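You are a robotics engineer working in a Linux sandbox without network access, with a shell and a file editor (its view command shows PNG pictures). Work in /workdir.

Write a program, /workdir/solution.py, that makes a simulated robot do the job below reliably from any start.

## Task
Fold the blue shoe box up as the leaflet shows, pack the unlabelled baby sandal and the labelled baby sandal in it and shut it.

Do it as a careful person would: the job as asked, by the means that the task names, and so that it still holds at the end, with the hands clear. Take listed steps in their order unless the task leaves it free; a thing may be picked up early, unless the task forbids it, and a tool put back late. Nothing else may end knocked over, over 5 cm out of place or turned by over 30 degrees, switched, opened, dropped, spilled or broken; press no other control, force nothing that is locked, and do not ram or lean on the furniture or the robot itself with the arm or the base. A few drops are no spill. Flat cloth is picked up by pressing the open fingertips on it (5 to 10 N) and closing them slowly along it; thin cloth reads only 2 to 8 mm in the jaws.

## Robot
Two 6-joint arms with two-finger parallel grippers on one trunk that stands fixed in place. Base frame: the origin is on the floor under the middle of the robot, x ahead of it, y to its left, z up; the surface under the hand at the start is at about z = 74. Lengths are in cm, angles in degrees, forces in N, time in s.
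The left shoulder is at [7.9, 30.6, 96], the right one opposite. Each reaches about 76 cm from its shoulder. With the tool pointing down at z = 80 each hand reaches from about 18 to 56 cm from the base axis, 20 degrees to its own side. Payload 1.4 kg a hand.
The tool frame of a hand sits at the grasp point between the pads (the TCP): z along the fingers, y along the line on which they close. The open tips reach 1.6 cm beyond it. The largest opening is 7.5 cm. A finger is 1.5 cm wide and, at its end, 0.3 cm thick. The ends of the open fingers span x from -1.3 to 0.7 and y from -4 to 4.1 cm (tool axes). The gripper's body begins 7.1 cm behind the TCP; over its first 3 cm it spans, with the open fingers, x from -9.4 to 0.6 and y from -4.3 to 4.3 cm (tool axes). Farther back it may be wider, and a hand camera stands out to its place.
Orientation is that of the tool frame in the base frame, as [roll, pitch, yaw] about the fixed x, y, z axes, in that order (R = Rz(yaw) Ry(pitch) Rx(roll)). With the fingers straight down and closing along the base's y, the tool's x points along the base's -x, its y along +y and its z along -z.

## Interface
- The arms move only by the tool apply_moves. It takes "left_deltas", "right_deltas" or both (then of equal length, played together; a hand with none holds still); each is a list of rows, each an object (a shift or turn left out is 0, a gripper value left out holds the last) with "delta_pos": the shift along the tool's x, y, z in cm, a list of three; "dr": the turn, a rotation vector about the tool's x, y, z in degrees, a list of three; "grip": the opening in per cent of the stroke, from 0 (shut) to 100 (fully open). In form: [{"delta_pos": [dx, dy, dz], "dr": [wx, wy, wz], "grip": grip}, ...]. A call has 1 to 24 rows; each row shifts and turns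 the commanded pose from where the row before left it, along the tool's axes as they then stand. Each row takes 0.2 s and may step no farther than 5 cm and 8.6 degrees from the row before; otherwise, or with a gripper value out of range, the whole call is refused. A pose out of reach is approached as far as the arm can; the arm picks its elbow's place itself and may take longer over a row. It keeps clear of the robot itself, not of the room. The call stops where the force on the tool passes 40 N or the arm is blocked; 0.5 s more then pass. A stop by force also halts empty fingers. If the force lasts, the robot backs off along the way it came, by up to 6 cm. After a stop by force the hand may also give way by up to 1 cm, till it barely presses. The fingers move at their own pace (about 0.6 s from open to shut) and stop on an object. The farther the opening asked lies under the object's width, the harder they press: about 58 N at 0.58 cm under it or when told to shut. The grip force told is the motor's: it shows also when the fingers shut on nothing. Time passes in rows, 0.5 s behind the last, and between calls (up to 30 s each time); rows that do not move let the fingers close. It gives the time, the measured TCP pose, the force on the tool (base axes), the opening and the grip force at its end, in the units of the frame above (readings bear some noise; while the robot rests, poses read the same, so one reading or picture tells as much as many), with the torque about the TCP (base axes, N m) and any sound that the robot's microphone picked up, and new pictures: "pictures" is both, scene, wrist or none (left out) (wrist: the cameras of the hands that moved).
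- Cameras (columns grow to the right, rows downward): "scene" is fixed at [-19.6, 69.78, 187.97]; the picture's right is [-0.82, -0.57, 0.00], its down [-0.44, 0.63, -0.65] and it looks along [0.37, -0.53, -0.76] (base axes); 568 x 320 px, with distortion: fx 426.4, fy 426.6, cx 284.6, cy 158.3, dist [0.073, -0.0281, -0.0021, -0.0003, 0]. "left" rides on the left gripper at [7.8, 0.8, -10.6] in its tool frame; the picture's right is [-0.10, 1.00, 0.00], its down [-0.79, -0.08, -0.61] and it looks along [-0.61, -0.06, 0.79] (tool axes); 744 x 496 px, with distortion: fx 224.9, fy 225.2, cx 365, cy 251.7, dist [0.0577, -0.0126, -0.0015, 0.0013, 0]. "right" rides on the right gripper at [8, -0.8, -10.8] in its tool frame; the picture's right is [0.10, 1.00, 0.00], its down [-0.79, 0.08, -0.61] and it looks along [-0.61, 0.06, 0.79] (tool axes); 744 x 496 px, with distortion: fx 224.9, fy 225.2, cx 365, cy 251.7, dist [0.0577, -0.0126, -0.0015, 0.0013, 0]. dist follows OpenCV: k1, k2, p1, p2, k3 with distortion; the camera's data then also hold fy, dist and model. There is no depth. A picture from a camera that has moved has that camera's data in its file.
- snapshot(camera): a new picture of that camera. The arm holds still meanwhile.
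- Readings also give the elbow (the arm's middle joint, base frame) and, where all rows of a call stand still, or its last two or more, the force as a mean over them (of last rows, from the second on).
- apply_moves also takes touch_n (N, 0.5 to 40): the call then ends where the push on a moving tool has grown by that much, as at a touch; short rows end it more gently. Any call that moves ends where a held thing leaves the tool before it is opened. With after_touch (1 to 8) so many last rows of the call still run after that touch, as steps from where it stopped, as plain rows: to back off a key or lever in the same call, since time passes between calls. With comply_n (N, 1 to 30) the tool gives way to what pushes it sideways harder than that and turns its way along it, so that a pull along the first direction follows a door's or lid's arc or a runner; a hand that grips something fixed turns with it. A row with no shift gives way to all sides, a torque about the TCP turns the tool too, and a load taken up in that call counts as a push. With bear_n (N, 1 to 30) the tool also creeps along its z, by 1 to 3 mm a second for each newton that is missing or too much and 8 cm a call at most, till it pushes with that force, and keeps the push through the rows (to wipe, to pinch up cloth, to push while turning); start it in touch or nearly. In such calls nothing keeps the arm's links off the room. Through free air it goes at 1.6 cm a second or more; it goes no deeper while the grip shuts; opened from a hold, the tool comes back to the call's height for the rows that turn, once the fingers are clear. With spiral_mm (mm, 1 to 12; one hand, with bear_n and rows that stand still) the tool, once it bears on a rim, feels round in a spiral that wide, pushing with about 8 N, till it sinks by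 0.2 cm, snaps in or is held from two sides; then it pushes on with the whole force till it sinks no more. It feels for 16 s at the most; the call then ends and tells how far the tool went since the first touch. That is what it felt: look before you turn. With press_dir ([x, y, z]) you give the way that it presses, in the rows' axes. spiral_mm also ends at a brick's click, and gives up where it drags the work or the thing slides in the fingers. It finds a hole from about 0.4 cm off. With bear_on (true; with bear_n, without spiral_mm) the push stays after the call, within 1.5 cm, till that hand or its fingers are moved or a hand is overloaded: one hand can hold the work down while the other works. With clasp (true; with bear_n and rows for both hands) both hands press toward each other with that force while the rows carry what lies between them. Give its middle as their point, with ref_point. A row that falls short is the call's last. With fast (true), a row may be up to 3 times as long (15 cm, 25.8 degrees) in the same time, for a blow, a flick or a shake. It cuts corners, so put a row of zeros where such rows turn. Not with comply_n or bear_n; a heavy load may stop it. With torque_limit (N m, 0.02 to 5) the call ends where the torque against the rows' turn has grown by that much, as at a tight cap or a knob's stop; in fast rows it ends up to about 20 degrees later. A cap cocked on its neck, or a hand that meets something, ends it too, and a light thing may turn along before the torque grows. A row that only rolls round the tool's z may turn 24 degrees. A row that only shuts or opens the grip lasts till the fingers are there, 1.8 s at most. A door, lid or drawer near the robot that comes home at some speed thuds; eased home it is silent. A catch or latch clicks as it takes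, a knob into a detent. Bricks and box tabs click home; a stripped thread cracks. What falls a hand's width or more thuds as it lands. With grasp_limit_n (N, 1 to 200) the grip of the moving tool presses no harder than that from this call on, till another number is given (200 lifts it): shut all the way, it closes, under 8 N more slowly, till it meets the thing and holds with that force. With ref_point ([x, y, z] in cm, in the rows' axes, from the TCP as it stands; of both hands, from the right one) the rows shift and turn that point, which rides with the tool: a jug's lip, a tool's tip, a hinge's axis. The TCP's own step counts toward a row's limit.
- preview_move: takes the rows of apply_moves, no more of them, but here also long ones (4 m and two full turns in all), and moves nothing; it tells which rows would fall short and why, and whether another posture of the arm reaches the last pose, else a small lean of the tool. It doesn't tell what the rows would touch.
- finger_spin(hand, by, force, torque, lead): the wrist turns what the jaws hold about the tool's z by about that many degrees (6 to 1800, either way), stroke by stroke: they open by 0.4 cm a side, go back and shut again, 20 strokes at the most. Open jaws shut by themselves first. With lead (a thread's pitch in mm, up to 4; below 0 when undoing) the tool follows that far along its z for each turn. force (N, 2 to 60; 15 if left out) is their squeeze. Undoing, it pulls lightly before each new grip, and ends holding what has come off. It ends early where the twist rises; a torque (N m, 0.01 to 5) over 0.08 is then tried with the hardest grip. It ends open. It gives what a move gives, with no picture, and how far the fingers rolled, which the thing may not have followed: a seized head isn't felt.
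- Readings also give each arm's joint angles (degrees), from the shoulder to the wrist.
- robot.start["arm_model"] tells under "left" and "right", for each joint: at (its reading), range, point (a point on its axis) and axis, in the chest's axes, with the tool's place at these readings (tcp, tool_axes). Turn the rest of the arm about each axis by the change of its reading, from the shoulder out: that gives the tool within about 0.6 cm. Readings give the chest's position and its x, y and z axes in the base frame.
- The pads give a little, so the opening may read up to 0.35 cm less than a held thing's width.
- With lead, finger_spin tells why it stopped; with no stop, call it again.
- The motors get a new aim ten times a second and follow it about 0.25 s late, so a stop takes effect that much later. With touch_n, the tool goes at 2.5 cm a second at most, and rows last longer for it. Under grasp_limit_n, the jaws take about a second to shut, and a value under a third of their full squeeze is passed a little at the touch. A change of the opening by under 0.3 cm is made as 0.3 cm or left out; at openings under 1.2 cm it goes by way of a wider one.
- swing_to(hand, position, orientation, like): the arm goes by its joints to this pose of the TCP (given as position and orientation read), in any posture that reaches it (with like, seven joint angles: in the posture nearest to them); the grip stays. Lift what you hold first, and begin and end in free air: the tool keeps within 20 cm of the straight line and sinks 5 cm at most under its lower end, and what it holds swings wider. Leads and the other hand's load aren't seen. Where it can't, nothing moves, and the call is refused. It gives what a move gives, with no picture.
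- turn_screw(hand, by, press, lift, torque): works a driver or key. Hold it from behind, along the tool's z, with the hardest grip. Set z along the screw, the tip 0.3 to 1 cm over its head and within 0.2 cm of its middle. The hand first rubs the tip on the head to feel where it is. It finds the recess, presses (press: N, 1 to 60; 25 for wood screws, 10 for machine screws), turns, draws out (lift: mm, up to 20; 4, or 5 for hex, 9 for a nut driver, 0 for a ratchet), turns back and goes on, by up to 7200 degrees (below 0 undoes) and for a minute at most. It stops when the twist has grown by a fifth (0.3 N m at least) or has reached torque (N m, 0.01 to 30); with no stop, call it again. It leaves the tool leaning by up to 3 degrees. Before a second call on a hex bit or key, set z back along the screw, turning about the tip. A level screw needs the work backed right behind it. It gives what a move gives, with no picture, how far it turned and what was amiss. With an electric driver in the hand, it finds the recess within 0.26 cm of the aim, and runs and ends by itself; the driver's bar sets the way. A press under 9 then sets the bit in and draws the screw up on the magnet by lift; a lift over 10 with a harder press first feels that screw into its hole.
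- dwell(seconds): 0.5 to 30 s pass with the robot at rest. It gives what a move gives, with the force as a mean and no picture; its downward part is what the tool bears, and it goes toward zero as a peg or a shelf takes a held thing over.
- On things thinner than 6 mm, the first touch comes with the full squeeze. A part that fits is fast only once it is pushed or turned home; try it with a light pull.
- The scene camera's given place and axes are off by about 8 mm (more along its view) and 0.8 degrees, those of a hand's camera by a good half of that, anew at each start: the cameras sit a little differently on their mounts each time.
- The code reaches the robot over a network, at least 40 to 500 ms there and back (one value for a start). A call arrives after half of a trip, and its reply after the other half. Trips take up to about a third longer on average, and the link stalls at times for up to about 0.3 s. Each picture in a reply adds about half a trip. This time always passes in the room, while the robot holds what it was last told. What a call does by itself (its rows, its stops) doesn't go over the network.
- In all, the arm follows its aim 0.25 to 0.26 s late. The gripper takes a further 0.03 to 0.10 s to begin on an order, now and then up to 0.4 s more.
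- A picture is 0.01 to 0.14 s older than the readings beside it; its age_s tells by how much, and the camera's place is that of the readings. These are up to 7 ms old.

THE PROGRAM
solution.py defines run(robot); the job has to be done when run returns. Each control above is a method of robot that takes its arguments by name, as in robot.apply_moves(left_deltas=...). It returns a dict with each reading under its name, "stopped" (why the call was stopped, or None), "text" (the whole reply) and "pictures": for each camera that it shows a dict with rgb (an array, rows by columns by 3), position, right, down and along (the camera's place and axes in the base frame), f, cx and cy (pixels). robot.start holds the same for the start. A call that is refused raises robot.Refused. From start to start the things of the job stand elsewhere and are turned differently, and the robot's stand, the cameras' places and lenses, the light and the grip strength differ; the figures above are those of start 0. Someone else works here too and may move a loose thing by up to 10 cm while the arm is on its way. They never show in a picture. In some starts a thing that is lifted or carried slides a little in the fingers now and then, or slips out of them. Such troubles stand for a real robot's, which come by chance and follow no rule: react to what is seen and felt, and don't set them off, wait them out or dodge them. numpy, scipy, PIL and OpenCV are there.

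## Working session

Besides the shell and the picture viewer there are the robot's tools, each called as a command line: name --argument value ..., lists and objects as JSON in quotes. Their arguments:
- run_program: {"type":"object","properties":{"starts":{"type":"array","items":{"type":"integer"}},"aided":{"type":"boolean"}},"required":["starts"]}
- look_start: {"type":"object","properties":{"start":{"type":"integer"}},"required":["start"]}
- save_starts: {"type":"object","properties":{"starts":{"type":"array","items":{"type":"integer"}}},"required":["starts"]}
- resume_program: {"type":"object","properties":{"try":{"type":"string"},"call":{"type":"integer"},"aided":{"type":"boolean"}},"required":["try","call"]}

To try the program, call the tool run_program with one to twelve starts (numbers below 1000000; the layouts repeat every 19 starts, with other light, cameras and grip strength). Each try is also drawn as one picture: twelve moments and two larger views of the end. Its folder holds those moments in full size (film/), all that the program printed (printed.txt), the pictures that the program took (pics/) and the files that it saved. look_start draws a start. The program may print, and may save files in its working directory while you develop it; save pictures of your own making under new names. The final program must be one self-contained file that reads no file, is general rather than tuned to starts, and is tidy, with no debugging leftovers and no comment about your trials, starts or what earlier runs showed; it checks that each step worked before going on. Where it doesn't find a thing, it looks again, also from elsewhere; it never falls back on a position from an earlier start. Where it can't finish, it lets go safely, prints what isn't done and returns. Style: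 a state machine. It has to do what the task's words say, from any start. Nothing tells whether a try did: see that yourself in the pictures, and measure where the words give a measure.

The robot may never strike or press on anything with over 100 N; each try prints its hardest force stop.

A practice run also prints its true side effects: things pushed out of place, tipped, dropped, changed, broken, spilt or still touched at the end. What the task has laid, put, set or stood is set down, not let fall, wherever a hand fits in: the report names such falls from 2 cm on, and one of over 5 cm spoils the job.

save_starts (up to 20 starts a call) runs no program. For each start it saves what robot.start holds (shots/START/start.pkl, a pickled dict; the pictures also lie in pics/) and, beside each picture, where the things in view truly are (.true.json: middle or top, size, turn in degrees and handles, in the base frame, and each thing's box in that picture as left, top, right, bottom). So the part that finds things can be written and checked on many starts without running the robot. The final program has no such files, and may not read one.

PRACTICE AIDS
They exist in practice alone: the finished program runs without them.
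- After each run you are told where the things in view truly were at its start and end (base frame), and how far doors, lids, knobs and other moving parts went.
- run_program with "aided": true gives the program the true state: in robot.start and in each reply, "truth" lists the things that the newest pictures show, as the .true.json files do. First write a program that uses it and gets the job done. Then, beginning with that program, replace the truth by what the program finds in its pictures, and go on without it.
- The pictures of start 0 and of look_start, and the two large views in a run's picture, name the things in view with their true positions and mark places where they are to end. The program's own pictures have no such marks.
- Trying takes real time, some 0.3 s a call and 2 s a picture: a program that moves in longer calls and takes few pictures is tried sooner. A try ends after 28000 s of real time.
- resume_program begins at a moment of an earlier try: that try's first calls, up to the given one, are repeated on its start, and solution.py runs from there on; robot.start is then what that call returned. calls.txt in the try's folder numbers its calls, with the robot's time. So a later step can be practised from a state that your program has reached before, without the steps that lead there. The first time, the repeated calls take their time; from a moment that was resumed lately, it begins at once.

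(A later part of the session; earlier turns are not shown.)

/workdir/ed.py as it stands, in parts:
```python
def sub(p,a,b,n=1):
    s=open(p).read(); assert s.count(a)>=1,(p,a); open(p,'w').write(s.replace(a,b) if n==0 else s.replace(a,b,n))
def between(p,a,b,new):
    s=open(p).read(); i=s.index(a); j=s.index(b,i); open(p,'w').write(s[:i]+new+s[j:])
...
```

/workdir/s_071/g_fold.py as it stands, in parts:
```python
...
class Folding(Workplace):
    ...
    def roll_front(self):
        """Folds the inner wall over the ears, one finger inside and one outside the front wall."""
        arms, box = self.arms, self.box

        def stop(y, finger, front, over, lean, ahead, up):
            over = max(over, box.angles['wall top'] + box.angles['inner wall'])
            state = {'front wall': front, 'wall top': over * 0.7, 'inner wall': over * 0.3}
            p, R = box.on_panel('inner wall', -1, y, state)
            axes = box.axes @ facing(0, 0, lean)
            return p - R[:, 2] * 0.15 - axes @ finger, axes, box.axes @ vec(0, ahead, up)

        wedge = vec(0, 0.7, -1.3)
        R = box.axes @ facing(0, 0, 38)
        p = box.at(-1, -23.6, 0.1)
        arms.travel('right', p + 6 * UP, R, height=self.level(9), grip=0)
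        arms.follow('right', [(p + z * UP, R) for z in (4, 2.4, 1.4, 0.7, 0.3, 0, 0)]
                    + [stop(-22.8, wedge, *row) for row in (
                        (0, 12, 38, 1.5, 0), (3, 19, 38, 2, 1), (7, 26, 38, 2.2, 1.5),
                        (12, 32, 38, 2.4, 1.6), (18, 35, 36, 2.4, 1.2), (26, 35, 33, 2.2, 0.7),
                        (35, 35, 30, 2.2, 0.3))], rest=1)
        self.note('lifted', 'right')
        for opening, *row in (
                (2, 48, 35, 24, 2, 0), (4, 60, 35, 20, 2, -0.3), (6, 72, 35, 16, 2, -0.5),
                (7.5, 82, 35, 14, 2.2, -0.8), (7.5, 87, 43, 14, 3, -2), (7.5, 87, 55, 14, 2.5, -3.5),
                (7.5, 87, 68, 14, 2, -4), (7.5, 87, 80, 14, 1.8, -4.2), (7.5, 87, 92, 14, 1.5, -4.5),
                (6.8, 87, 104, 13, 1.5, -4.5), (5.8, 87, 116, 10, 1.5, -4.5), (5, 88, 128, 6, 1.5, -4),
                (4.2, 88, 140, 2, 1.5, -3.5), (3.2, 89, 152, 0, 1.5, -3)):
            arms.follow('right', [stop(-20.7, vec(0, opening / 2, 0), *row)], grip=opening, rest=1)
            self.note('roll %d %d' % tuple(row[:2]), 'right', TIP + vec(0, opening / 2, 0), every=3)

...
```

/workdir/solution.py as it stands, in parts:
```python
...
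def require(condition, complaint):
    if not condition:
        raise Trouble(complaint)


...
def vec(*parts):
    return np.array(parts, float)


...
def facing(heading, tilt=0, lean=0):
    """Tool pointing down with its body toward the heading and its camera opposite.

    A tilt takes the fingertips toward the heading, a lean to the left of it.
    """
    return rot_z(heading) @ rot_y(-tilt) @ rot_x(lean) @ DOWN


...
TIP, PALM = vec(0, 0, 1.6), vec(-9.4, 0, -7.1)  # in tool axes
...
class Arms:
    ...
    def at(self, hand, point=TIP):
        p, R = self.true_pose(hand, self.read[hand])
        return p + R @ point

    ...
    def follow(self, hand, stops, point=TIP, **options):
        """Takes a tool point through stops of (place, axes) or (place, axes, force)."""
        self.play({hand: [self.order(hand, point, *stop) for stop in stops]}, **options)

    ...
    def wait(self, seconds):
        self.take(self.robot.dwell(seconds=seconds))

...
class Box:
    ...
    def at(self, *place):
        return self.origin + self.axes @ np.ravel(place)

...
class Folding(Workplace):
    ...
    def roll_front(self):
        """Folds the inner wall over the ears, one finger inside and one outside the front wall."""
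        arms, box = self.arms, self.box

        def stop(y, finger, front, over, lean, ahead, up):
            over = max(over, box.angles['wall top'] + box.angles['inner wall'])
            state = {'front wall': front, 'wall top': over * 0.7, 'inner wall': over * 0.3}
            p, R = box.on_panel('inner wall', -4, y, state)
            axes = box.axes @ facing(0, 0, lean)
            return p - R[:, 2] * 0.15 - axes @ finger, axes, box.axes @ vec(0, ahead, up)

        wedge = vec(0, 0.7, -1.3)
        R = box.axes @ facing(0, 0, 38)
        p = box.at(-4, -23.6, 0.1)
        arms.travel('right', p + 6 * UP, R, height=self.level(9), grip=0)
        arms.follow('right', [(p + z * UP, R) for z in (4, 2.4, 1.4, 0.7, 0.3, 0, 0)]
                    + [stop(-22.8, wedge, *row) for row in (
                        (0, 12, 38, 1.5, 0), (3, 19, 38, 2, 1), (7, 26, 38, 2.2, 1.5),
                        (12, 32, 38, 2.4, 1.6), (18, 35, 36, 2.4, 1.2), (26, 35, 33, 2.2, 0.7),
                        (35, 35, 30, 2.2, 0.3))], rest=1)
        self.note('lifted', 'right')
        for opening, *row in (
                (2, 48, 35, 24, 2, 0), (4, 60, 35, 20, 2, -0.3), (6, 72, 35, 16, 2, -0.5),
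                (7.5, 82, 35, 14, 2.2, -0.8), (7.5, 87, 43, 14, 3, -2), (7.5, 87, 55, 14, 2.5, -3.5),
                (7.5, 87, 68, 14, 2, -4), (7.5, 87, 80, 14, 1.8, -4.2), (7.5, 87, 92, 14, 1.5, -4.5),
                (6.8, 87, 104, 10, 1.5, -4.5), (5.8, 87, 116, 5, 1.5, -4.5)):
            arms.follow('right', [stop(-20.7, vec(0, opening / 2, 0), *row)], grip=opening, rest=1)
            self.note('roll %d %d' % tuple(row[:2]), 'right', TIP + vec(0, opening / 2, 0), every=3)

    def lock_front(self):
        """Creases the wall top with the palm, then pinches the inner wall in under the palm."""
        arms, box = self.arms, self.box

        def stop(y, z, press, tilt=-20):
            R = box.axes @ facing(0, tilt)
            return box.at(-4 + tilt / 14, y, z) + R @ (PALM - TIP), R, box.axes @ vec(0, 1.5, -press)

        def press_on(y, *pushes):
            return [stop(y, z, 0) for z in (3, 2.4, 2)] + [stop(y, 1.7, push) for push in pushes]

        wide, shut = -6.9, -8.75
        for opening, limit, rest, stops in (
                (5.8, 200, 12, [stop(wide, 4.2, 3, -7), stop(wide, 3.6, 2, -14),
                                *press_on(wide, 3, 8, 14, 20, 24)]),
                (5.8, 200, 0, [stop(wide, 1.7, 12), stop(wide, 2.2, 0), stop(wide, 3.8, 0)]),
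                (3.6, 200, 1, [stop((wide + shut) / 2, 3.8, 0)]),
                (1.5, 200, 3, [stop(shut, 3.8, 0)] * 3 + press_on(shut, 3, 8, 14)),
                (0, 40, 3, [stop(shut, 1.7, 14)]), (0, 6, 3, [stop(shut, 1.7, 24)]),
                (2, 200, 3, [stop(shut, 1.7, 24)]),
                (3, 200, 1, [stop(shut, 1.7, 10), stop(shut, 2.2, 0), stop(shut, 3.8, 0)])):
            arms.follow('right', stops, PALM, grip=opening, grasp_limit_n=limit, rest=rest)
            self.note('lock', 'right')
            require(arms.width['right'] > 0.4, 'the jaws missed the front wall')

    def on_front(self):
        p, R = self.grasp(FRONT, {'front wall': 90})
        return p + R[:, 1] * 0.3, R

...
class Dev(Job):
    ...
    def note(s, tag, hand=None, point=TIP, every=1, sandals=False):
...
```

```bash
cd /workdir && cat s/b_arms.py s/f_hands.py
```

```text
# ---------------------------------------------------------------- moving the arms

FLIP = np.diag([1.0, -1.0, 1.0])


def read_pose(reply, hand):
    turn = Rotation.from_euler('xyz', reply[hand + '_orientation'], degrees=True)
    return vec(*reply[hand + '_position']), turn.as_matrix()


def euler(R):
    return Rotation.from_matrix(R).as_euler('xyz', degrees=True).tolist()


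def blend(a, b, part):
    """The pose that lies this part of the way from a to b."""
    return a[0] + (b[0] - a[0]) * part, a[1] @ from_rotvec(to_rotvec(a[1].T @ b[1]) * part)


def rows_between(a, b, step=4.8, turn=8.4):
    return int(max(np.linalg.norm(b[0] - a[0]) / step,
                   np.linalg.norm(to_rotvec(a[1].T @ b[1])) / turn)) + 1


class Arms:
    """Moves the hands in true poses, which differ from the readings by joint offsets.

    With `mirrored` set, left and right change places in all that goes in or out.
    """

    def __init__(self, robot):
        self.robot, self.mirrored, self.clicks = robot, False, 0
        self.offset = {hand: np.zeros(6) for hand in SIDE}
        self.take(robot.start)
        self.sent = dict(self.read)

    def mirror(self):
        self.mirrored = True
        self.take(self.reply)
        self.sent = {hand: self.reflect(self.sent[OTHER[hand]]) for hand in SIDE}

    def real(self, hand):
        return OTHER[hand] if self.mirrored else hand

    def reflect(self, pose):
        return (FLIP @ pose[0], FLIP @ pose[1] @ FLIP) if self.mirrored else pose

    def take(self, reply):
        self.reply = reply
        self.clicks += reply.get('heard', '').count('click')
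        self.read = {h: self.reflect(read_pose(reply, self.real(h))) for h in SIDE}
        self.width = {h: reply[self.real(h) + '_width'] for h in SIDE}

    def joints(self, hand):
        return inverse(hand, *self.read[hand])

    def true_pose(self, hand, pose):
        return forward(hand, inverse(hand, *pose) + self.offset[hand])

    def at(self, hand, point=TIP):
        p, R = self.true_pose(hand, self.read[hand])
        return p + R @ point

    def axes(self, hand):
        return self.true_pose(hand, self.read[hand])[1]

    def order(self, hand, point, p, R, force=None):
        """The pose to ask for so that the tool point rests at p and exerts the force.

        At the end of its reach the tool is rolled or tilted by a few degrees.
        """
        roll = inverse(hand, p - R @ point, R)[5] - self.offset[hand][5]
        R = R @ rot_z(np.sign(roll) * np.clip(abs(roll) + 3 - JOINT_MAX[5], 0, 14))
        for axes in tilted(hand, p, R, 14):
            q = inverse(hand, p - axes @ point, axes)
            if force is not None:
                q = q + joint_give(hand, q, point, force)
            if joint_margin(q - self.offset[hand]) >= 0.5:
                return forward(hand, q - self.offset[hand])
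        raise Trouble('the %s hand cannot reach its goal' % self.real(hand))

    def swing(self, hand, p, R):
        pose = self.order(hand, TIP, p, R)
        p, R = self.reflect(pose)
        self.take(self.robot.swing_to(hand=self.real(hand), position=p.tolist(),
                                      orientation=euler(R)))
        self.sent[hand] = pose

    def rows(self, chain, grip):
        """The rows that lead through a chain of poses; grip is an opening in cm."""
        chain = [self.reflect(pose) for pose in chain]
        jaws = {} if grip is None else {'grip': min(grip / 7.5, 1) * 100}
        return [{'delta_pos': (a[1].T @ (b[0] - a[0])).tolist(),
                 'dr': to_rotvec(a[1].T @ b[1]).tolist(), **jaws} for a, b in zip(chain, chain[1:])]

    def play(self, paths, grip=None, rest=0, **options):
        """Sends the hands through equally long lists of poses, and rests for some rows."""
        chains = {hand: [self.sent[hand]] for hand in paths}
        for goals in zip(*paths.values()):
            legs = {hand: (chains[hand][-1], goal) for hand, goal in zip(paths, goals)}
            count = max(rows_between(*leg) for leg in legs.values())
            for hand, leg in legs.items():
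                chains[hand] += [blend(*leg, (i + 1) / count) for i in range(count)]
        for first in range(0, len(chains[hand]) + rest - 1, 24):
            parts = {hand: (chain + chain[-1:] * rest)[first:first + 25]
                     for hand, chain in chains.items()}
            rows = {self.real(hand) + '_deltas': self.rows(parts[hand], grip) for hand in paths}
            self.take(self.robot.apply_moves(**rows, **options))
            self.sent.update({hand: part[-1] for hand, part in parts.items()})
            if self.reply['stopped']:
                self.recover(paths)
                first += np.argmin([np.linalg.norm(p - self.sent[hand][0]) for p, _ in parts[hand]])
                self.play({hand: chain[first:] or chain[-1:] for hand, chain in chains.items()},
                          grip, rest, **options)
                return
            if any('reach' in key for key in self.reply):
                self.sent.update({hand: self.read[hand] for hand in paths})
                raise Trouble('a move fell short')

    def recover(self, moved):
        """A stop relaxes both arms; the one that held still takes up its push again.

        Only a stop because something left the jaws is passed over: the steps check their grip.
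        """
        why, before, self.sent = self.reply['stopped'], self.sent, dict(self.read)
        require('held thing' in why, 'a move ended early: ' + why)
        for hand in set(SIDE) - set(moved):
            self.play({hand: [blend(self.read[hand], before[hand], part) for part in (0.4, 0.7, 1)]})

    def follow(self, hand, stops, point=TIP, **options):
        """Takes a tool point through stops of (place, axes) or (place, axes, force)."""
        self.play({hand: [self.order(hand, point, *stop) for stop in stops]}, **options)

    def line(self, hand, p, R, **options):
        """Goes straight to p, while the tool turns the way that the joints allow."""
        start, goal = self.sent[hand], self.order(hand, TIP, p, R)
        a, b = inverse(hand, *start), inverse(hand, *goal)
        count = max(rows_between(start, goal, 3, 7), int(abs(b - a)[5] / 7))
        self.play({hand: [(blend(start, goal, part)[0], forward(hand, a + (b - a) * part)[1])
                          for part in np.arange(1, count + 1) / count]}, **options)

    def travel(self, hand, p, R, point=TIP, height=0, **options):
        """Goes to p by the joints, with the fingertips at least this high on the way."""
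        start, goal = self.sent[hand], self.order(hand, point, p, R)
        marks = [inverse(hand, *start)]
        for pose in (start, goal):
            tip = pose[0] + pose[1] @ TIP
            if tip[2] < height:
                tip[2] = height
                lifted = within_reach(hand, tip, pose[1], margin=2)
                marks.append(inverse(hand, tip - lifted @ TIP, lifted))
        marks.append(inverse(hand, *goal))
        path = []
        for a, b in zip(marks, marks[1:]):
            count = max(rows_between(forward(hand, a), forward(hand, b), 4.3, 7.5),
                        int(abs(b - a).max() / 8) + 1)
            path += [forward(hand, a + (b - a) * (i + 1) / count) for i in range(count)]
        self.play({hand: path}, **options)

    def jaws(self, hand, opening, **options):
        self.play({hand: [self.sent[hand]]}, grip=opening, rest=2, **options)

    def wait(self, seconds):
        self.take(self.robot.dwell(seconds=seconds))

    def picture(self, name):
        """A new picture of a hand's camera or of the scene, with its camera."""
        real = self.real(name) if name in SIDE else name
        shot = self.robot.snapshot(camera=real)['pictures'][real]
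        return self.seen(shot)

    def seen(self, shot):
        camera = Camera.of(shot)
        if self.mirrored:
            return np.ascontiguousarray(shot['rgb'][:, ::-1]), camera.mirrored()
        return shot['rgb'], camera


# ---------------------------------------------------------------- where the hands work

HOME = {hand: vec(30, 40 * side, 92) for hand, side in SIDE.items()}
BEHIND_LID = vec(30, 34, 100)
WORK_PLACE, INLAND_PLACE, PACK_PLACE = vec(39.5, -12.5, 0), vec(43.5, -12.5, 0), vec(39, -9, -30)
LOOKOUTS = (('right', vec(37, -8, 96), 20), ('right', vec(44, -24, 96), 50),
            ('left', vec(42, 12, 98), -50), ('right', vec(30, -24, 98), 0))


class Hold(NamedTuple):
    """Where the shut left fingers press the card on the table, in the box frame."""
    x: float
    y: float
    heading: float
    tilt: float = 0
    lean: float = 0


class Stroke(NamedTuple):
    """The right fingers swing an edge up about a hinge, in the box frame."""
    hinge: tuple
    edge: tuple
    heading: float
    tilt: float = 0

    @property
    def length(self):
        return np.linalg.norm(vec(*self.edge) - self.hinge)

    @property
    def out(self):
        return vec(*(vec(*self.edge) - self.hinge), 0) / self.length

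    def pad(self, opening):
        """The end of the finger that is farther from the hinge, in tool axes."""
        return TIP + vec(0.6, self.out @ rot_z(self.heading)[:, 1] * opening / 2, 0)

    def axes(self, lean):
        """Tool axes with the top leaning this far toward the hinge."""
        return from_rotvec(np.cross(self.out, UP) * lean) @ facing(self.heading, self.tilt)


class Pinch(NamedTuple):
    """Where the jaws take a panel, and which way the fingers point, on the flat blank.

    With face 1 the tool's y points up from the blank, with face -1 down.
    """
    hand: str
    panel: str
    x: float
    y: float
    way: float
    face: int
    opening: float = 5

    @property
    def axes(self):
        y, z = UP * self.face, rot_z(self.way)[:, 0]
        return np.column_stack([np.cross(y, z), y, z])


FAR_HOLD = Hold(12.3, 6.5, 70)
NEAR_PRY = Stroke((8.6, -4), (-15.3, -4), 90, 4)
NEAR_HOLD = Hold(-10.8, 4, -100, 18, 10)
FAR_SIDE = Pinch('right', 'far side', 12.6, -4, 160, 1)
RAISING = {'far side': (Hold(-3, 7, 30, 0, -20), Stroke((8.6, -4), (15.3, -4), 90, 15)),
           'near side': (Hold(1.5, 6.5, -30, 25, -21), Stroke((-8.6, -4), (-15.3, -4), 90, 15))}
EAR_HOLD = Hold(0, 35, 10)
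EARS = (Pinch('right', 'near front ear', -12.9, -12.5, 0, 1),
        Pinch('right', 'far front ear', 12.9, -12.5, 180, 1),
        Pinch('right', 'far back ear', 12.9, 12.5, 190, -1),
        Pinch('right', 'near back ear', -12.9, 12.5, 0, -1))
FRONT_HOLD = Hold(-0.5, 4.5, -10, 20, -14)
FRONT = Pinch('right', 'front wall', 0, -12.4, 90, 1)
WINGS = (Pinch('left', 'far wing', 12.2, 28.8, -105, -1, 6.5),
         Pinch('left', 'near wing', -12.2, 28.8, -75, 1, 6.5))
FLAP = Pinch('left', 'flap', -2.5, 36.1, -60, -1, 7.5)
SWAYING = 'back wall', 'lid'  # once raised, these rest at another angle after every touch
FRONT_STATES = [dict(zip(('front wall', 'wall top', 'inner wall'), angles)) for angles in (
    (0, 0, 0), (12, 2, 0), (25, 15, 0), (50, 20, 5), (50, 28, 30), (50, 28, 57), (55, 50, 55),
    (90, 90, 90))]


def scan(name, angles):
    return [{name: angle} for angle in angles]


def landing(p, R, force):
    """Stops that come down gently on p and then press on it."""
    return ([(p + z * UP, R) for z in (6, 3.8, 2.4, 1.6, 1, 0.5, 0)]
            + [(p, R, -push * UP) for push in (2, 4, 7, 11, 16) if push < force]
            + [(p, R, -force * UP)])


def backed(hand, p, R, *distances):
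    """Stops at these distances behind a pose of the fingertips."""
    places = [p - R[:, 2] * distance for distance in distances]
    return [(place, within_reach(hand, place, R, margin=3)) for place in places]


def raised(hand, p, R, *heights):
    """Stops at these heights above a pose of the fingertips."""
    return [(p + z * UP, within_reach(hand, p + z * UP, R)) for z in heights]


def upright(hand, p, heading, tilt=0):
    """A stop with the tool as upright as the reach allows."""
    return p, within_reach(hand, p, facing(heading, tilt))


# ---------------------------------------------------------------- looking and moving about

class Workplace:
    """What is known of the arms and the box, and the moves that all steps share."""

    def __init__(self, robot):
        self.arms = Arms(robot)
        self.calibration = Calibration(self.arms)
        self.box = Box(*WORK_PLACE, self.calibration.table)
        self.held = None  # the pose of the left fingers while they press the blank down
        self.tray = None  # where the right hand has the tray while it grips the front wall
        self.taken = None  # the hand that carries a sandal, and where that lay

    def view(self, hand):
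        rgb, _ = self.arms.picture(hand)
        return View(rgb, self.calibration.camera(hand, self.arms.joints(hand)))

    def fit(self, view, angles, place=None, loose=()):
        """Fits the box to a view, from its known place or from another."""
        box = self.box if place is None else Box(*place, self.level(0))
        camera = view.camera.within(box.origin, box.axes)
        swing = np.r_[np.radians(np.cross(UP, camera.p)), UP] * 4
        shift = 1.5 if self.tray is None else 0.5
        spread = vec(shift, shift, 0.3, 0.5, 0.5, 0.1) if self.calibration.views else vec(3, 3, 3, 5, 5, 1)
        slack = {name: 3 for name in HINGES if angles[name]}
        slack.update(dict.fromkeys(SWAYING if angles['back wall'] else (), 5))
        slack.update(dict.fromkeys(loose, 8))
        return Fit(view, camera, angles, np.diag(spread ** 2) + np.outer(swing, swing), slack,
                   NEAR_REACHES if place is None else FAR_REACHES)

    def adopt(self, hand, view, fit):
        """Places the box so that it lies to the fingertips as the fit says."""
        box, tip, turn = self.box, self.arms.at(hand), fit.camera.R @ view.camera.R.T
        box.yaw = bearing(turn[0])
        box.origin[:2] = (tip - box.axes @ (fit.camera.p + turn @ (tip - view.camera.p)))[:2]
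        if box.angles['back wall']:
            box.angles.update({name: fit.angles[name] for name in SWAYING})

    def look(self, hand, *scans):
        """Updates the box's place from a new picture; each scan lists guesses at hinge angles."""
        view, angles = self.view(hand), dict(self.box.angles)
        back = angles['back wall']
        fit = max((self.fit(view, {**angles, 'back wall': back + more})
                   for more in ((0, -9, 9) if back else (0,))), key=score_of)
        for guesses in scans:
            fit = max((self.fit(view, {**angles, **guess}, loose=guess) for guess in guesses),
                      key=score_of)
            angles.update({name: fit.angles[name] for name in guesses[0]})
        self.seen(hand, fit, angles, scans)
        if fit.good:
            self.box.angles = angles
            self.adopt(hand, view, fit)
        require(fit.good or (not scans and (self.held or self.tray is not None)),
                'the box is not where it was')
        return view

    def locate(self, yaws):
        """Searches the table for the box, from one lookout after another."""
        views, box = [View(*self.arms.picture('scene'))], self.box
        guesses = range(14, 91, 9) if box.angles['back wall'] else [0]
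        for hand, p, heading in LOOKOUTS:
            self.arms.travel(hand, *upright(hand, p, heading, 12), height=self.clearance(), grip=7.5,
                             rest=2)
            views.append(self.view(hand))
            places = best_places(views, box.angles, self.level(0), np.arange(22, 66, 2),
                                 np.arange(-36, 20, 2), yaws)
            turned = [entry for entry in places if abs(wrap(entry[1][2] - places[0][1][2])) > 90]
            fit = max((self.fit(views[-1], {**box.angles, 'back wall': guess}, place)
                       for _, place in places[:3] + turned[:3] for guess in guesses), key=score_of)
            self.seen(hand, fit, fit.angles, places[:2] + turned[:1])
            if fit.good:
                self.adopt(hand, views[-1], fit)
            self.go_home(hand)
            if fit.good:
                return
        raise Trouble('the box is nowhere to be seen')

    def survey(self):
        """Calibrates both arms on the flat blank."""
        arms, calibration, box = self.arms, self.calibration, self.box
        calibration.places.append(box.place)
        for hand in SIDE:
            for along, height, tilt, roll in ((8, 19, 5, 0), (8, 12, 20, 60), (0, 10, 10, -60),
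                                              (16, 10, 0, 10)):
                p = box.at(0, along, height)
                away = rot_z(outward(hand, p))[:, 0]
                R = facing(outward(hand, p), tilt) @ rot_z(-roll)
                for p in p + np.outer(range(7, -20, -1), away):
                    if p[0] < 54 and joint_margin(inverse(hand, p - R @ TIP, R)) > 5:
                        break
                arms.travel(hand, p, R, grip=7.5, rest=2)
                calibration.add_view(hand, arms.joints(hand), arms.picture(hand)[0])
            self.go_home(hand)
        require(calibration.solve(), 'the views of the blank do not agree')
        arms.offset = {hand: calibration.errors[hand][:6] for hand in SIDE}
        self.box = Box(*calibration.places[-1], calibration.table)

    def level(self, height):
        return self.box.origin[2] + height

    def clearance(self):
        """The height at which fingertips pass over the box."""
        return self.level(max(self.box.top() + 3.5, 10))

    def go_home(self, hand):
        height = self.clearance() if hand == 'left' else 0
        self.arms.travel(hand, HOME[hand], DOWN, height=max(height, self.level(14)))

    def pose(self, hand, p, heading, tilt=0, lean=0):
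        """Tool axes with a heading in the box frame, tilted further where the reach needs it."""
        return within_reach(hand, p, facing(self.box.yaw + heading, tilt, lean))

    def hover(self, hand, x, y, z, heading, tilt=0, lean=0, grip=7.5):
        p = self.box.at(x, y, z)
        self.arms.travel(hand, p, self.pose(hand, p, heading, tilt, lean),
                         height=min(self.clearance(), p[2]), grip=grip, rest=2)

    def overview(self, *scans):
        self.hover('right', 3, -1, 16, 10, 5)
        self.look('right', *scans)

    def withdraw(self, hand):
        """Opens the jaws a little and draws the hand back along its fingers."""
        arms = self.arms
        arms.follow(hand, backed(hand, arms.at(hand), arms.axes(hand), 0, 0, 0, 3, 6, 8),
                    grip=arms.width[hand] + 3, grasp_limit_n=200)
```

```bash
cd /workdir && cat s/z_dev.py mk.py lg.sh ed.py; ls runs 2>/dev/null | tail -5; ls | head -80
```

```text
# ---------------------------------------------------------------- development only
import pickle, base64, sys, traceback, zlib
np.set_printoptions(precision=1, suppress=True, linewidth=170)
_LOG = open('log.txt', 'w')
def log(*a):
    _LOG.write(' '.join(str(x) for x in a) + '\n'); _LOG.flush()
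def fmt(v): return '(' + ' '.join('%.1f' % x for x in v) + ')'
def short(k): return ''.join(w[0] for w in k.split()).upper() if k not in ('far wing', 'flap') else {'far wing': 'FWi', 'flap': 'FL'}[k]
def fang(A): return ' '.join('%s=%.0f' % (short(k), v) for k, v in A.items() if abs(v) > 1.9)
class Halt(Exception): pass
class Spy:
    def __init__(s, robot):
        s.r = robot; s.start = robot.start; s.Refused = robot.Refused; s.things = {}; s.n = 0; s.time = 0; s.absorb(robot.start)
    def absorb(s, r):
        s.last = r; s.time = r.get('time', s.time)
        for t in r.get('truth', []): s.things[t['name']] = t
        if r.get('stopped') or any('reach' in k for k in r): log('!! STOP', r['time'], r['stopped'], [str(r[k])[-160:] for k in r if 'reach' in k], where())
        for k in r if 'time' in r else ():
            if not k.startswith(('left_', 'right_', 'chest', 'stop', 'left joints', 'right joints')) and k not in ('time', 'stopped', 'text', 'pictures', 'truth', 'arm_model'): log('!! KEY', r.get('time'), k, str(r[k])[:110], where(1))
        return r
    def __getattr__(s, name):
        def call(**k):
            s.n += 1
            return s.absorb(getattr(s.r, name)(**k))
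        return call
def where(n=3):
    f = sys._getframe(); o = []
    while f:
        if isinstance(f.f_locals.get('self'), Job) and f.f_code.co_name != 'work': o.append(f.f_code.co_name + ':' + str(f.f_lineno))
        f = f.f_back
    return '<'.join(o[:n])
def plain(x):
    if isinstance(x, Camera): return ('CAM', x.__dict__)
    if type(x) in (list, tuple): return type(x)(plain(v) for v in x)
    if type(x) is dict: return {k: plain(v) for k, v in x.items()}
    return x
def rich(x):
    if type(x) is tuple and len(x) == 2 and type(x[0]) is str and x[0] == 'CAM': return Camera(**x[1])
    if type(x) in (list, tuple): return type(x)(rich(v) for v in x)
    if type(x) is dict: return {k: rich(v) for k, v in x.items()}
    return x
class Dev(Job):
    limit, until, troubles, k, c, count, state = 3, None, 0, 0, 0, 0, None
    def true_angles(s):
        A = {}
        for n, t in s.arms.robot.things.items():
            if 'now' in t and 'shoe box' in n:
                n = n.replace('blue shoe box ', '').replace('lid ', '')
                a, b = ('far', 'near') if s.arms.mirrored else ('near', 'far')
                A[n.replace('left', a).replace('right', b)] = t['now']
        return A
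    def true_box(s):
        b = s.arms.robot.things.get('blue shoe box')
        if b is None: return None
        x, y, z = b['centre']
        return vec(x, -y, wrap(180 - b['yaw']), b['tilt']) if s.arms.mirrored else vec(x, y, b['yaw'], b['tilt'])
    def true_sandals(s):
        m = -1 if s.arms.mirrored else 1
        return ' '.join(n[0].upper() + fmt([t['centre'][0], m * t['centre'][1], t['centre'][2] - 74, wrap(m * (t['yaw'] + 90), 180), t.get('tilt', 0)]) for n, t in s.arms.robot.things.items() if n.endswith('baby sandal'))
    def note(s, tag, hand=None, point=TIP, every=1, sandals=False):
        s.count += 1
        if s.count % every: return
        a = s.arms; t = s.true_box(); o = ['##', tag, a.robot.time]
        if hand:
            p, R = a.true_pose(hand, a.sent[hand])
            o += [hand[0], fmt(a.at(hand, point) - 74 * UP if sandals else s.box.local(a.at(hand, point))), 'lag', fmt(s.box.axes.T @ (p + R @ point - a.at(hand, point))), 'w', a.width[hand]]
        log(*o, '' if t is None else fmt(t), s.true_sandals() if sandals else fang(s.true_angles()))
        if tag.startswith('TROUBLE'):
            log('   at', ' < '.join('%s:%d' % (f.name, f.lineno) for f in traceback.extract_tb(sys.exc_info()[2])[::-1][:5]))
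            if not DRY: s.arms.picture('scene')
            s.troubles += 1
            if s.troubles >= s.limit: raise Halt()
    def view(s, hand):
        v = Job.view(s, hand)
        if not DRY:
            s.k += 1
            pickle.dump(dict(hand=hand, rgb=v.rgb, cam=v.camera.__dict__, box=dict(s.box.__dict__), true=s.true_box(), angles=s.true_angles(), things=s.arms.robot.things, mirrored=s.arms.mirrored,
                             pose={h: (s.arms.at(h, 0 * TIP), s.arms.axes(h), s.arms.width[h]) for h in SIDE}, time=s.arms.robot.time, where=where()), open('view%03d.pkl' % s.k, 'wb'))
        return v
    def seen(s, hand, fit, angles, scans):
        t, T = s.true_box(), s.true_angles(); s.pending = ['look', s.k, hand[0], s.arms.robot.time, '%d/%d e%.1f' % (getattr(fit, 'count', 0), getattr(fit, 'wrong', 0), getattr(fit, 'error', 9)), '' if fit.good else 'BAD']
        s.pending += [fang({k: v for k, v in angles.items() if any(k in g[0] for g in scans)})] if type(scans) is tuple else [] if scans is None else [' '.join('%.2f%s' % (a, fmt(b)) for a, b in scans)]
        s.pending += ['| dA', fang({k: angles[k] - T[k] for k in T if abs(angles[k] - T[k]) > 4})] if T else []
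        if not fit.good: log(*s.pending, '' if t is None else fmt(t)); s.pending = None
    def adopt(s, hand, view, fit):
        Job.adopt(s, hand, view, fit); t = s.true_box()
        log(*s.pending, 'box', fmt(s.box.place), '' if t is None else 'err ' + fmt(s.box.place - t[:3]))
    def survey(s):
        try: Job.survey(s)
        finally:
            c = s.calibration; t = s.true_box()
            log('calib', len(c.views), getattr(c, 'residuals', None), '%.2f' % c.table, fmt(s.box.place), '' if t is None else 'err ' + fmt(s.box.place - t[:3]))
    def save(s, name, lost=False):
        if isinstance(name, State):
            s.state = name.name; name = name.name.lower()
            if s.until == s.state: s.until = None; s.save(name); raise Halt()
        s.c += 1; name = '%s%d' % (name, s.c)
        log('CHECKPOINT', name, s.arms.robot.time, 'lost' * lost)
        c = dict(s.calibration.__dict__); c['brightest'] = {h: b.copy() for h, b in (c['brightest'] or {}).items()}
        for b in c['brightest'].values(): b[:190] = 0; b[340:] = 0; b[:, :230] = 0; b[:, 520:] = 0
        if len(c['places']) > 1 and s.state != 'LAY_OUT': c['brightest'] = {}
        rest = {k: v for k, v in s.__dict__.items() if k in ('held', 'tray', 'taken', 'state', 'c') or k not in ('arms', 'calibration', 'box', 'pending', 'k', 'count', 'troubles', 'limit', 'until')}
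        pickle.dump(dict(arms={k: v for k, v in s.arms.__dict__.items() if k not in ('robot', 'reply', 'read', 'width')}, cal=plain(c), box=s.box.__dict__, rest=rest, things=s.arms.robot.things, time=s.arms.robot.time, lost=lost), open(name + '.ck', 'wb'))
    def load(s, robot, d):
        s.arms = Arms(robot); s.arms.__dict__.update(d['arms']); s.arms.take(robot.start); s.__dict__.update(d['rest'])
        robot.things = {**d['things'], **robot.things}; robot.time = d['time']
        s.calibration = Calibration.__new__(Calibration); s.calibration.__dict__.update(rich(d['cal']))
        s.box = Box(0, 0, 0, 74); s.box.__dict__.update(d['box'])
DRY = None
def run(robot):
    robot = Spy(robot)
    if STATE: j = Dev.__new__(Dev); j.load(robot, pickle.loads(zlib.decompress(base64.b64decode(STATE))))
    else: j = Dev(robot); j.state = 'SEARCH'
    globals()['JOB'] = j
    try: main(j); log('END', robot.time, robot.n, 'calls', j.troubles, 'troubles', fang(j.true_angles()))
    except Halt: log('HALT', robot.time, fang(j.true_angles()))
    except Exception:
        log('!! EXC', traceback.format_exc()[-700:])
        if DRY: raise
import sys,base64,pickle,glob,re,zlib
# mk.py 'python body of main(j)' [run checkpoint]   (GO = j.work(State[j.state]))
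body=sys.argv[1].replace('GO','j.work(State[j.state])'); state='None'
if body.endswith('.py'): body=open(body).read()
else: body='def main(j):\n'+''.join('    '+l+'\n' for l in body.split('\n'))
if len(sys.argv)>2:
    run,name=sys.argv[2:4]; f=sorted(glob.glob(f'runs/{run}*/{name}*.ck'))[0]; run=f.rsplit('/',1)[0]; b=open(f,'rb').read(); state=repr(base64.b64encode(zlib.compress(b)).decode()); t=pickle.loads(b)['time']
    print(f,[l.strip() for l in open(f'{run}/calls.txt') if abs(float(l.split()[1])-t)<0.06])
open('solution.py','w').write(''.join(open(f).read() for f in sorted(glob.glob('s/[a-z]_*.py')))+f'STATE={state}\n'+body)
#!/bin/bash
# lg.sh RUN regex width lines
for d in /workdir/runs/$1*/; do echo "== $(basename $d) $(date +%T)"; grep -E "${2:-.}" $d/log.txt | grep -vE "KEY.* (stop|joints allow)" | sed -E 's/ (IW|WT|FW|NS|FS|NFE|FFE|NBE|FBE)=(8[6-9]|9[0-2])\b//g; s/; the commanded pose is now the measured one//; s/-0\.0\b/0/g; s/\( /(/g' | cut -c1-${3:-200} | head -${4:-70}; done
def sub(p,a,b,n=1):
    s=open(p).read(); assert s.count(a)>=1,(p,a); open(p,'w').write(s.replace(a,b) if n==0 else s.replace(a,b,n))
def between(p,a,b,new):
    s=open(p).read(); i=s.index(a); j=s.index(b,i); open(p,'w').write(s[:i]+new+s[j:])
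A,B,C,D,E,F,G,H,Z=['s/%s.py'%n for n in 'a_math b_arms c_model d_fit e_sandal f_hands g_fold h_job z_dev'.split()]
072_start6
072_start8
073_start0
074_start0
075_start0
cal.pkl
dev.py
dry.py
ed.py
final.py
fm.py
h2.py
h3.py
hopt.py
kc.pkl
kc.py
kc2.py
kc3.py
kc4.py
kc5.py
kin_fit.py
lg.sh
m1.py
m2.py
m3.py
mk.py
mont.py
p1.py
p2.py
p3.py
p4.py
p5.py
pics
rf.py
runs
s
s_058
s_071
sd1.py
shots
solution.py
spheres.pkl
src
start0
sv.py
t.py
t10.py
t11.py
t12.py
t13.py
t14.py
t15.py
t16.py
t17.py
t18.py
t19.py
t2.py
t20.py
t3.py
t4.py
t5.py
t6.py
t7.py
t8.py
t9.py
tr.py
v
vz.py
x1.py
x2.py
```

```bash
cd /workdir && ./lg.sh 073 'roll|lock|STOP|KEY|HALT' 150 40; ./lg.sh 075 'roll|lock|STOP|KEY|HALT' 150 45
```

```text
== 073_start0 09:32:39
## roll 60 35 640.2 r (-1.1 -11.8 10.9) lag (0 0.5 0.1) w 3.98 (37.5 -12.2 3.0 0.0) IW=6 WT=7 FW=72 NS=83 FS=85
## roll 87 43 644.0 r (-1.1 -6.3 10.9) lag (0.1 1.0 -0.1) w 7.46 (37.5 -12.2 3.0 0.0) IW=14 WT=21 NFE=101 FFE=105 NS=83 FS=85
## roll 87 80 647.6 r (-1.2 -4.5 8.4) lag (0.0 0.2 -0.8) w 7.48 (37.5 -12.2 3.0 0.0) IW=20 WT=52 NFE=98 FFE=101 NS=83 FS=85
## roll 87 116 651.4 r (-1.2 -4.4 5.4) lag (0.0 0.0 -0.8) w 5.79 (37.5 -12.2 3.0 0.0) IW=71 WT=42 NFE=94 FFE=95 NS=84 FS=85
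## roll 89 152 655.1 r (-1.2 -6.0 3.7) lag (0.2 0.3 -1.4) w 3.21 (37.5 -12.2 3.0 0.0) IW=104 WT=39 NS=85 FS=85
CHECKPOINT rolled12 655.1 
!! STOP 657.0 stopped in row 3 (right hand): the held thing left the tool [] lock_front:1316<front:1682
## lock 660.9 r (-2.4 -7.8 3.5) lag (-3.0 -0.2 0.0) w 2.93 (37.6 -12.2 3.0 0.0) IW=110 WT=39
!! STOP 663.6 stopped in row 6 (right hand): the held thing left the tool [] lock_front:1316<front:1682
## lock 667.1 r (-2.4 -8.3 1.3) lag (-0.3 0.3 -3.0) w 1.52 (37.6 -12.2 3.0 0.0) IW=118 WT=54
## lock 668.9 r (-2.4 -8.8 1.2) lag (-0.3 0.8 -2.9) w 0.7 (37.6 -12.2 3.0 0.0) IW=123 WT=57
## lock 670.5 r (-2.4 -8.7 1.1) lag (1.6 0.8 -5.0) w 0.7 (37.6 -12.2 3.0 0.0) IW=122 WT=57
## lock 672.3 r (-1.9 -8.8 0.9) lag (1.1 0.9 -4.7) w 1.96 (37.7 -12.2 3.0 0.0) IW=114 WT=61
## lock 674.2 r (-4.1 -7.8 2.3) lag (-1.3 -0.3 0.7) w 2.97 (37.7 -12.2 3.0 0.0) IW=107 WT=50
## lock 676.8 r (-3.6 -7.8 3.0) lag (-1.8 -0.2 0.5) w 2.97 (37.7 -12.2 3.0 0.0) IW=108 WT=45
## lock 679.8 r (-3.8 -8.4 1.8) lag (1.1 0.4 -3.5) w 1.5 (37.7 -12.2 3.0 0.0) IW=109 WT=63
## lock 681.7 r (-3.8 -8.7 1.8) lag (1.1 0.7 -3.5) w 0.7 (37.7 -12.1 3.0 0.0) IW=113 WT=67
## lock 683.3 r (-3.7 -8.7 1.7) lag (2.9 0.8 -5.5) w 0.7 (37.7 -12.1 3.0 0.0) IW=113 WT=67
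## lock 685.6 r (-3.4 -8.9 1.4) lag (2.6 0.9 -5.3) w 1.98 (37.7 -12.1 3.0 0.0) IW=108 WT=70
## lock 687.4 r (-4.3 -8.0 2.3) lag (-1.1 -0.1 0.7) w 2.97 (37.7 -12.1 3.0 0.0) IW=101 WT=59
## lock 690.0 r (-3.7 -7.8 3.0) lag (-1.7 -0.2 0.5) w 2.97 (37.7 -12.1 3.0 0.0) IW=102 WT=51
## lock 692.9 r (-3.9 -8.3 1.7) lag (1.2 0.3 -3.4) w 1.5 (37.7 -12.1 3.0 0.0) IW=97 WT=76
## lock 694.5 r (-3.9 -8.7 1.8) lag (1.2 0.7 -3.4) w 0.75 (37.7 -12.1 3.0 0.0) IW=108 WT=72
## lock 696.2 r (-3.8 -8.8 1.7) lag (3.0 0.8 -5.5) w 0.73 (37.7 -12.1 3.0 0.0) IW=108 WT=72
!! KEY 698.0 heard click, click lock_front:1316
## lock 698.0 r (-3.5 -8.7 1.4) lag (2.7 0.8 -5.2) w 2.0 (37.8 -12.1 3.0 0.0) IW=96 WT=83
## lock 700.0 r (-5.4 -8.0 2.8) lag (0.0 0 0.2) w 2.99 (37.8 -12.1 3.0 0.0) IW=95 WT=84
!! STOP 759.0 None ['row 7 (row 7: joint 4 at its end (1 is at the shoulder); short by 2.0 cm and 1.0 degrees)'] wings:1713
!! KEY 759.0 left hand out of reach, approached as far as the arm can row 7 (row 7: joint 4 at its end (1 is at the shoulder); short by 2.0 cm and 1.0
== 075_start0 09:32:39
## roll 60 35 639.0 r (-4.2 -11.9 11.0) lag (0.1 0.5 0.1) w 3.98 (37.7 -12.3 2.0 0.0) IW=6 WT=7 FW=72 NS=83 FS=85
## roll 87 43 642.7 r (-4.2 -6.3 10.9) lag (0.2 1.0 -0.1) w 7.46 (37.7 -12.3 2.0 0.0) IW=14 WT=21 NFE=100 FFE=104 NS=83 FS=85
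## roll 87 80 646.5 r (-4.2 -4.5 8.4) lag (0.1 0.2 -0.6) w 7.48 (37.7 -12.3 2.0 0.0) IW=17 WT=55 NFE=98 FFE=99 NS=83 FS=85
## roll 87 116 650.2 r (-4.2 -4.5 5.6) lag (0.2 0.2 -0.9) w 5.76 (37.7 -12.3 2.0 0.0) IW=69 WT=42 NFE=95 FFE=97 NS=84 FS=85
CHECKPOINT rolled12 650.2 
## lock 655.6 r (-5.6 -6.7 1.6) lag (-3.8 -0.7 -3.5) w 5.81 (37.7 -12.3 2.0 0.0) IW=71 WT=59
## lock 657.0 r (-5.2 -6.5 2.1) lag (-0.1 0.1 1.7) w 5.83 (37.7 -12.3 2.0 0.0) IW=76 WT=54
## lock 658.5 r (-5.3 -7.6 2.3) lag (0 0.2 1.4) w 3.89 (37.9 -12.4 1.0 0.0) IW=117 WT=34
## lock 661.7 r (-5.5 -7.8 2.1) lag (-2.2 -1.0 -2.5) w 3.78 (37.8 -12.5 1.0 0.0) IW=127 WT=28
## lock 663.3 r (-5.4 -7.8 2.1) lag (-2.2 -0.9 -2.5) w 3.81 (37.8 -12.5 1.0 0.0) IW=127 WT=28
## lock 665.0 r (-5.8 -7.8 1.8) lag (-3.6 -1.3 -3.5) w 3.96 (37.8 -12.5 1.0 0.0) IW=118 WT=46
## lock 666.6 r (-5.8 -7.8 1.7) lag (-3.6 -1.2 -3.5) w 3.85 (37.8 -12.5 1.0 0.0) IW=123 WT=45
## lock 668.2 r (-5.4 -7.7 2.0) lag (0.0 -0.6 1.8) w 3.85 (37.8 -12.5 1.0 0.0) IW=124 WT=45
## lock 673.7 r (-5.9 -7.0 1.8) lag (-3.6 -0.4 -3.6) w 5.76 (37.8 -12.5 1.0 0.0) IW=84 WT=49
## lock 675.1 r (-5.6 -6.7 2.5) lag (0.2 0.3 1.3) w 5.83 (37.8 -12.5 1.0 0.0) WT=36
!! STOP 677.0 stopped in row 2 (right hand): the held thing left the tool [] lock_front:1332<front:1697
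## lock 679.8 r (-5.1 -7.7 3.4) lag (-0.2 0.4 0.4) w 3.48 (37.9 -12.6 1.0 0.0) IW=105 WT=41
!! STOP 682.2 stopped in row 7 (right hand): the held thing left the tool [] lock_front:1332<front:1697
## lock 686.3 r (-5.3 -8.8 2.7) lag (-2.3 0.0 -3.1) w 1.52 (37.9 -12.6 1.0 0.0) IW=113 WT=58
## lock 688.4 r (-5.3 -9.1 2.6) lag (-2.3 0.4 -3.0) w 0.75 (37.9 -12.6 1.0 0.0) IW=119 WT=61
## lock 690.0 r (-5.5 -9.2 2.5) lag (-3.9 0.1 -4.2) w 0.75 (37.9 -12.6 1.0 0.0) IW=119 WT=61
## lock 691.9 r (-5.6 -9.3 2.5) lag (-3.8 0.3 -4.2) w 2.02 (37.9 -12.6 1.0 0.0) IW=106 WT=70
## lock 693.5 r (-5.4 -8.3 3.3) lag (0.1 0 0.5) w 3.04 (37.9 -12.6 1.0 0.0) IW=101 WT=52
## lock 698.9 r (-6.0 -6.9 1.8) lag (-3.4 -0.5 -3.6) w 5.87 (37.9 -12.6 1.0 0.0) IW=69 WT=62
## lock 701.2 r (-5.6 -6.9 2.5) lag (0.3 0.4 1.3) w 5.76 (37.9 -12.6 1.0 0.0) WT=39
## lock 702.9 r (-5.5 -7.8 3.3) lag (0.1 0.5 0.5) w 3.59 (37.9 -12.6 1.0 0.0) IW=100 WT=47
## lock 706.1 r (-5.6 -8.8 2.7) lag (-2.1 0.0 -3.1) w 1.34 (37.9 -12.6 1.0 0.0) IW=105 WT=68
## lock 708.0 r (-5.5 -9.0 2.7) lag (-2.1 0.3 -3.0) w 0.77 (37.9 -12.6 1.0 0.0) IW=110 WT=70
## lock 709.6 r (-5.8 -9.1 2.5) lag (-3.6 0.0 -4.2) w 0.77 (37.9 -12.6 1.0 0.0) IW=110 WT=70
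!! KEY 711.4 heard click, click lock_front:1332
## lock 711.4 r (-5.8 -9.2 2.4) lag (-3.6 0.1 -4.2) w 1.94 (37.9 -12.6 1.0 0.0)
## lock 713.1 r (-5.6 -8.6 3.2) lag (0.2 0.3 0.6) w 3.04 (37.9 -12.6 1.0 0.0)
HALT 726.4 NBE=85
```

```bash
cd /workdir && cat > e1.py <<'EOF'
from ed import *
sub(G,"""(6.8, 87, 104, 10, 1.5, -4.5), (5.8, 87, 116, 5, 1.5, -4.5)):""",
"""(6.8, 87, 104, 13, 1.5, -4.5), (5.8, 87, 116, 10, 1.5, -4.5), (5, 88, 128, 6, 1.5, -4),
                (4.2, 88, 140, 2, 1.5, -3.5), (3.2, 89, 152, 0, 1.5, -3)):""")
between(G,"    def lock_front(self):","    def on_front(self):",'''    def lock_front(self):
        """Presses the wall top down with the palm while the jaws work the inner wall in."""
        arms, box = self.arms, self.box
        R = box.axes @ facing(0, -20)

        def stop(z, press=0):
            return box.at(-5.5, -8.75, z) + R @ (PALM - TIP), R, box.axes @ vec(0, 1.5, -press)

        arms.follow('right', [stop(4, 0)], PALM, grip=3, rest=2)
        self.note('lock over', 'right')
        arms.follow('right', [stop(4)] * 3 + [stop(3.2), stop(2.6)]
                    + [stop(2.2, press) for press in (3, 8, 14, 20, 24)], PALM, grip=1.6, rest=3)
        self.note('lock on', 'right')
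        for _ in range(3):
            arms.wait(5)
            self.note('lock waited', 'right')
            arms.follow('right', [stop(2.2, 24)], PALM, grip=0, grasp_limit_n=40, rest=3)
            self.note('lock pinch', 'right')
            require(arms.width['right'] > 0.4, 'the jaws missed the front wall')
            arms.follow('right', [stop(2.2, 24)], PALM, grip=2, grasp_limit_n=200, rest=3)
            self.note('lock open', 'right')
            if arms.clicks >= 2:
                break
        arms.follow('right', [stop(2.2, 10), stop(2.6), stop(4)], PALM, grip=3, rest=1)
        self.note('lock off', 'right')

''')
EOF
python3 e1.py && python3 mk.py 'j.limit=1; j.until="BACK"; GO' 072_start0 front9 && grep -n "PALM" s/*.py | head -3 && python3 -c "import ast;ast.parse(open('solution.py').read())"
```

```text
runs/072_start0/front9.ck ['215 583.4 s apply_moves']
s/a_math.py:98:TIP, PALM = vec(0, 0, 1.6), vec(-9.4, 0, -7.1)  # in tool axes
s/g_fold.py:251:            return box.at(-5.5, -8.75, z) + R @ (PALM - TIP), R, box.axes @ vec(0, 1.5, -press)
s/g_fold.py:253:        arms.follow('right', [stop(4, 0)], PALM, grip=3, rest=2)
```

resume_program --try "072_start0" --call 215 --aided true

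```text
start 0: the program ran to its end; ended at 694 s after 52 calls; force stops 0; side effects: none; picture: runs/076_start0/film.png
truly, at the start (base frame, cm): blue shoe box middle [31.4, -10.7, 74.1], turned 16.0 degrees; unlabelled baby sandal middle [35.3, 29.6, 76.6], turned 50.0 degrees; blue shoe box inside top [31.4, -10.6, 74.2], turned 16.0 degrees; labelled baby sandal middle [31.6, -47.9, 76.6], turned -98.0 degrees; blue shoe box inner wall middle [36.9, -29.5, 74.1], turned to -0.0 degrees (shut 90.0, open 0.0); blue shoe box wall top middle [35.9, -26.1, 74.1], turned to -0.0 degrees (shut 90.0, open 0.0); folded child t-shirt middle [35.1, 55.8, 79.1], turned -90.0 degrees; blue shoe box front wall middle [34.9, -22.6, 74.1], turned to -0.0 degrees (shut 90.0, open 0.0); folded child t-shirt middle [35.3, 56.5, 77.1], turned -89.0 degrees; folded child t-shirt middle [34.1, 55.9, 75.0], turned -91.0 degrees; blue shoe box left front ear middle [23.2, -25.3, 74.1], turned to -0.0 degrees (shut 90.0, open 0.0); blue shoe box right front ear middle [46.1, -18.7, 74.1], turned to -0.0 degrees (shut 90.0, open 0.0); blue shoe box lid flap middle [21.5, 23.7, 74.1], turned to 0.0 degrees (shut 90.0, open 0.0); blue shoe box left side middle [19.9, -14.0, 74.1], turned to -0.0 degrees (shut 90.0, open 0.0); blue shoe box right side middle [42.9, -7.4, 74.1], turned to -0.0 degrees (shut 90.0, open 0.0); blue shoe box right lid wing middle [35.0, 16.1, 74.1], turned to 0.0 degrees (shut 90.0, open 0.0)
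truly, at the end (base frame, cm): blue shoe box middle [37.6, -12.2, 74.1], turned 2.0 degrees; unlabelled baby sandal middle [37.7, 33.9, 76.6], turned 92.0 degrees; blue shoe box inside top [37.6, -12.1, 74.2], turned 2.0 degrees; labelled baby sandal middle [41.5, -51.6, 76.6], turned -90.0 degrees; folded child t-shirt middle [35.1, 55.8, 79.1], turned -90.0 degrees; blue shoe box wall top middle [37.9, -21.0, 80.8], turned to 85.5 degrees (shut 90.0, open 0.0); blue shoe box left front ear middle [32.2, -21.2, 77.5], turned to 89.6 degrees (shut 90.0, open 0.0); folded child t-shirt middle [35.3, 56.5, 77.1], turned -89.0 degrees; blue shoe box front wall middle [37.9, -21.3, 77.5], turned to 89.6 degrees (shut 90.0, open 0.0); blue shoe box inner wall middle [37.9, -20.7, 77.5], turned to 93.9 degrees (shut 90.0, open 0.0); folded child t-shirt middle [34.1, 55.9, 75.0], turned -91.0 degrees; blue shoe box lid flap middle [36.2, 23.6, 74.1], turned to 0.3 degrees (shut 90.0, open 0.0); blue shoe box right front ear middle [43.6, -20.8, 77.5], turned to 89.6 degrees (shut 90.0, open 0.0); blue shoe box left side middle [28.9, -12.6, 77.5], turned to 89.1 degrees (shut 90.0, open 0.0); blue shoe box left lid wing middle [25.8, 12.1, 74.2], turned to 1.0 degrees (shut 90.0, open 0.0); blue shoe box lid middle [36.7, 12.1, 74.2], turned to -1.6 degrees (shut 90.0, open 0.0)
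truly, parts that move: blue shoe box inner wall turns from 90 (shut) to 0 (open) degrees: -0 at the start, -0 to 119 on the way, 93.9 at the end; blue shoe box wall top turns from 90 (shut) to 0 (open) degrees: -0 at the start, -0 to 85.5 on the way, 85.5 at the end; blue shoe box front wall turns from 90 (shut) to 0 (open) degrees: -0 at the start, -0 to 91.4 on the way, 89.6 at the end; blue shoe box left front ear turns from 90 (shut) to 0 (open) degrees: -0 at the start, -0 to 100 on the way, 89.6 at the end; blue shoe box right front ear turns from 90 (shut) to 0 (open) degrees: -0 at the start, -0 to 103.6 on the way, 89.6 at the end; blue shoe box lid flap turns from 90 (shut) to 0 (open) degrees: 0 at the start, 0 to 0.3 on the way, 0.3 at the end; blue shoe box left side turns from 90 (shut) to 0 (open) degrees: -0 at the start, -0 to 89.1 on the way, 89.1 at the end; blue shoe box right side turns from 90 (shut) to 0 (open) degrees: -0 at the start, -0 to 89.1 on the way, 89.1 at the end
```

```bash
cd /workdir && ./lg.sh 076 'roll 89|lock|STOP|KEY|HALT|CHECK' 150 45
```

```text
== 076_start0 09:36:13
CHECKPOINT front10 583.4 
CHECKPOINT ajar_front11 617.3 
!! STOP 654.9 stopped in row 2 (right hand): the held thing left the tool [] roll_front:1309<front:1695
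## roll 89 152 657.8 r (-4.2 -6.0 3.2) lag (0.3 0.4 -0.7) w 3.1 (37.6 -12.3 2.0 0.0) IW=106 WT=42
CHECKPOINT rolled12 657.8 
## lock over 660.3 r (-4.7 -7.9 3.9) lag (-0.8 -0.4 0.1) w 3.12 (37.6 -12.3 2.0 0.0) IW=104 WT=42
!! STOP 662.4 stopped in row 4 (right hand): the held thing left the tool [] lock_front:1322<front:1699
## lock on 667.9 r (-5.6 -8.9 2.4) lag (-3.9 -0.1 -3.6) w 1.61 (37.6 -12.3 2.0 0.0) IW=106 WT=70
## lock waited 673.8 r (-5.6 -8.8 2.4) lag (-3.9 -0.2 -3.6) w 1.61 (37.6 -12.3 2.0 0.0) IW=106 WT=70
## lock pinch 676.4 r (-5.6 -8.9 2.4) lag (-3.8 -0.1 -3.6) w 0.77 (37.6 -12.3 2.0 0.0) IW=108 WT=73
!! KEY 678.2 heard click, click lock_front:1331
## lock open 678.2 r (-5.6 -9.1 2.3) lag (-3.9 0.1 -3.5) w 1.96 (37.6 -12.3 2.0 0.0) IW=96 WT=84
## lock off 679.9 r (-5.6 -8.5 3.5) lag (0.2 0.2 0.4) w 2.95 (37.6 -12.3 2.0 0.0) IW=94
CHECKPOINT back13 693.4 
HALT 693.4 IW=94
```

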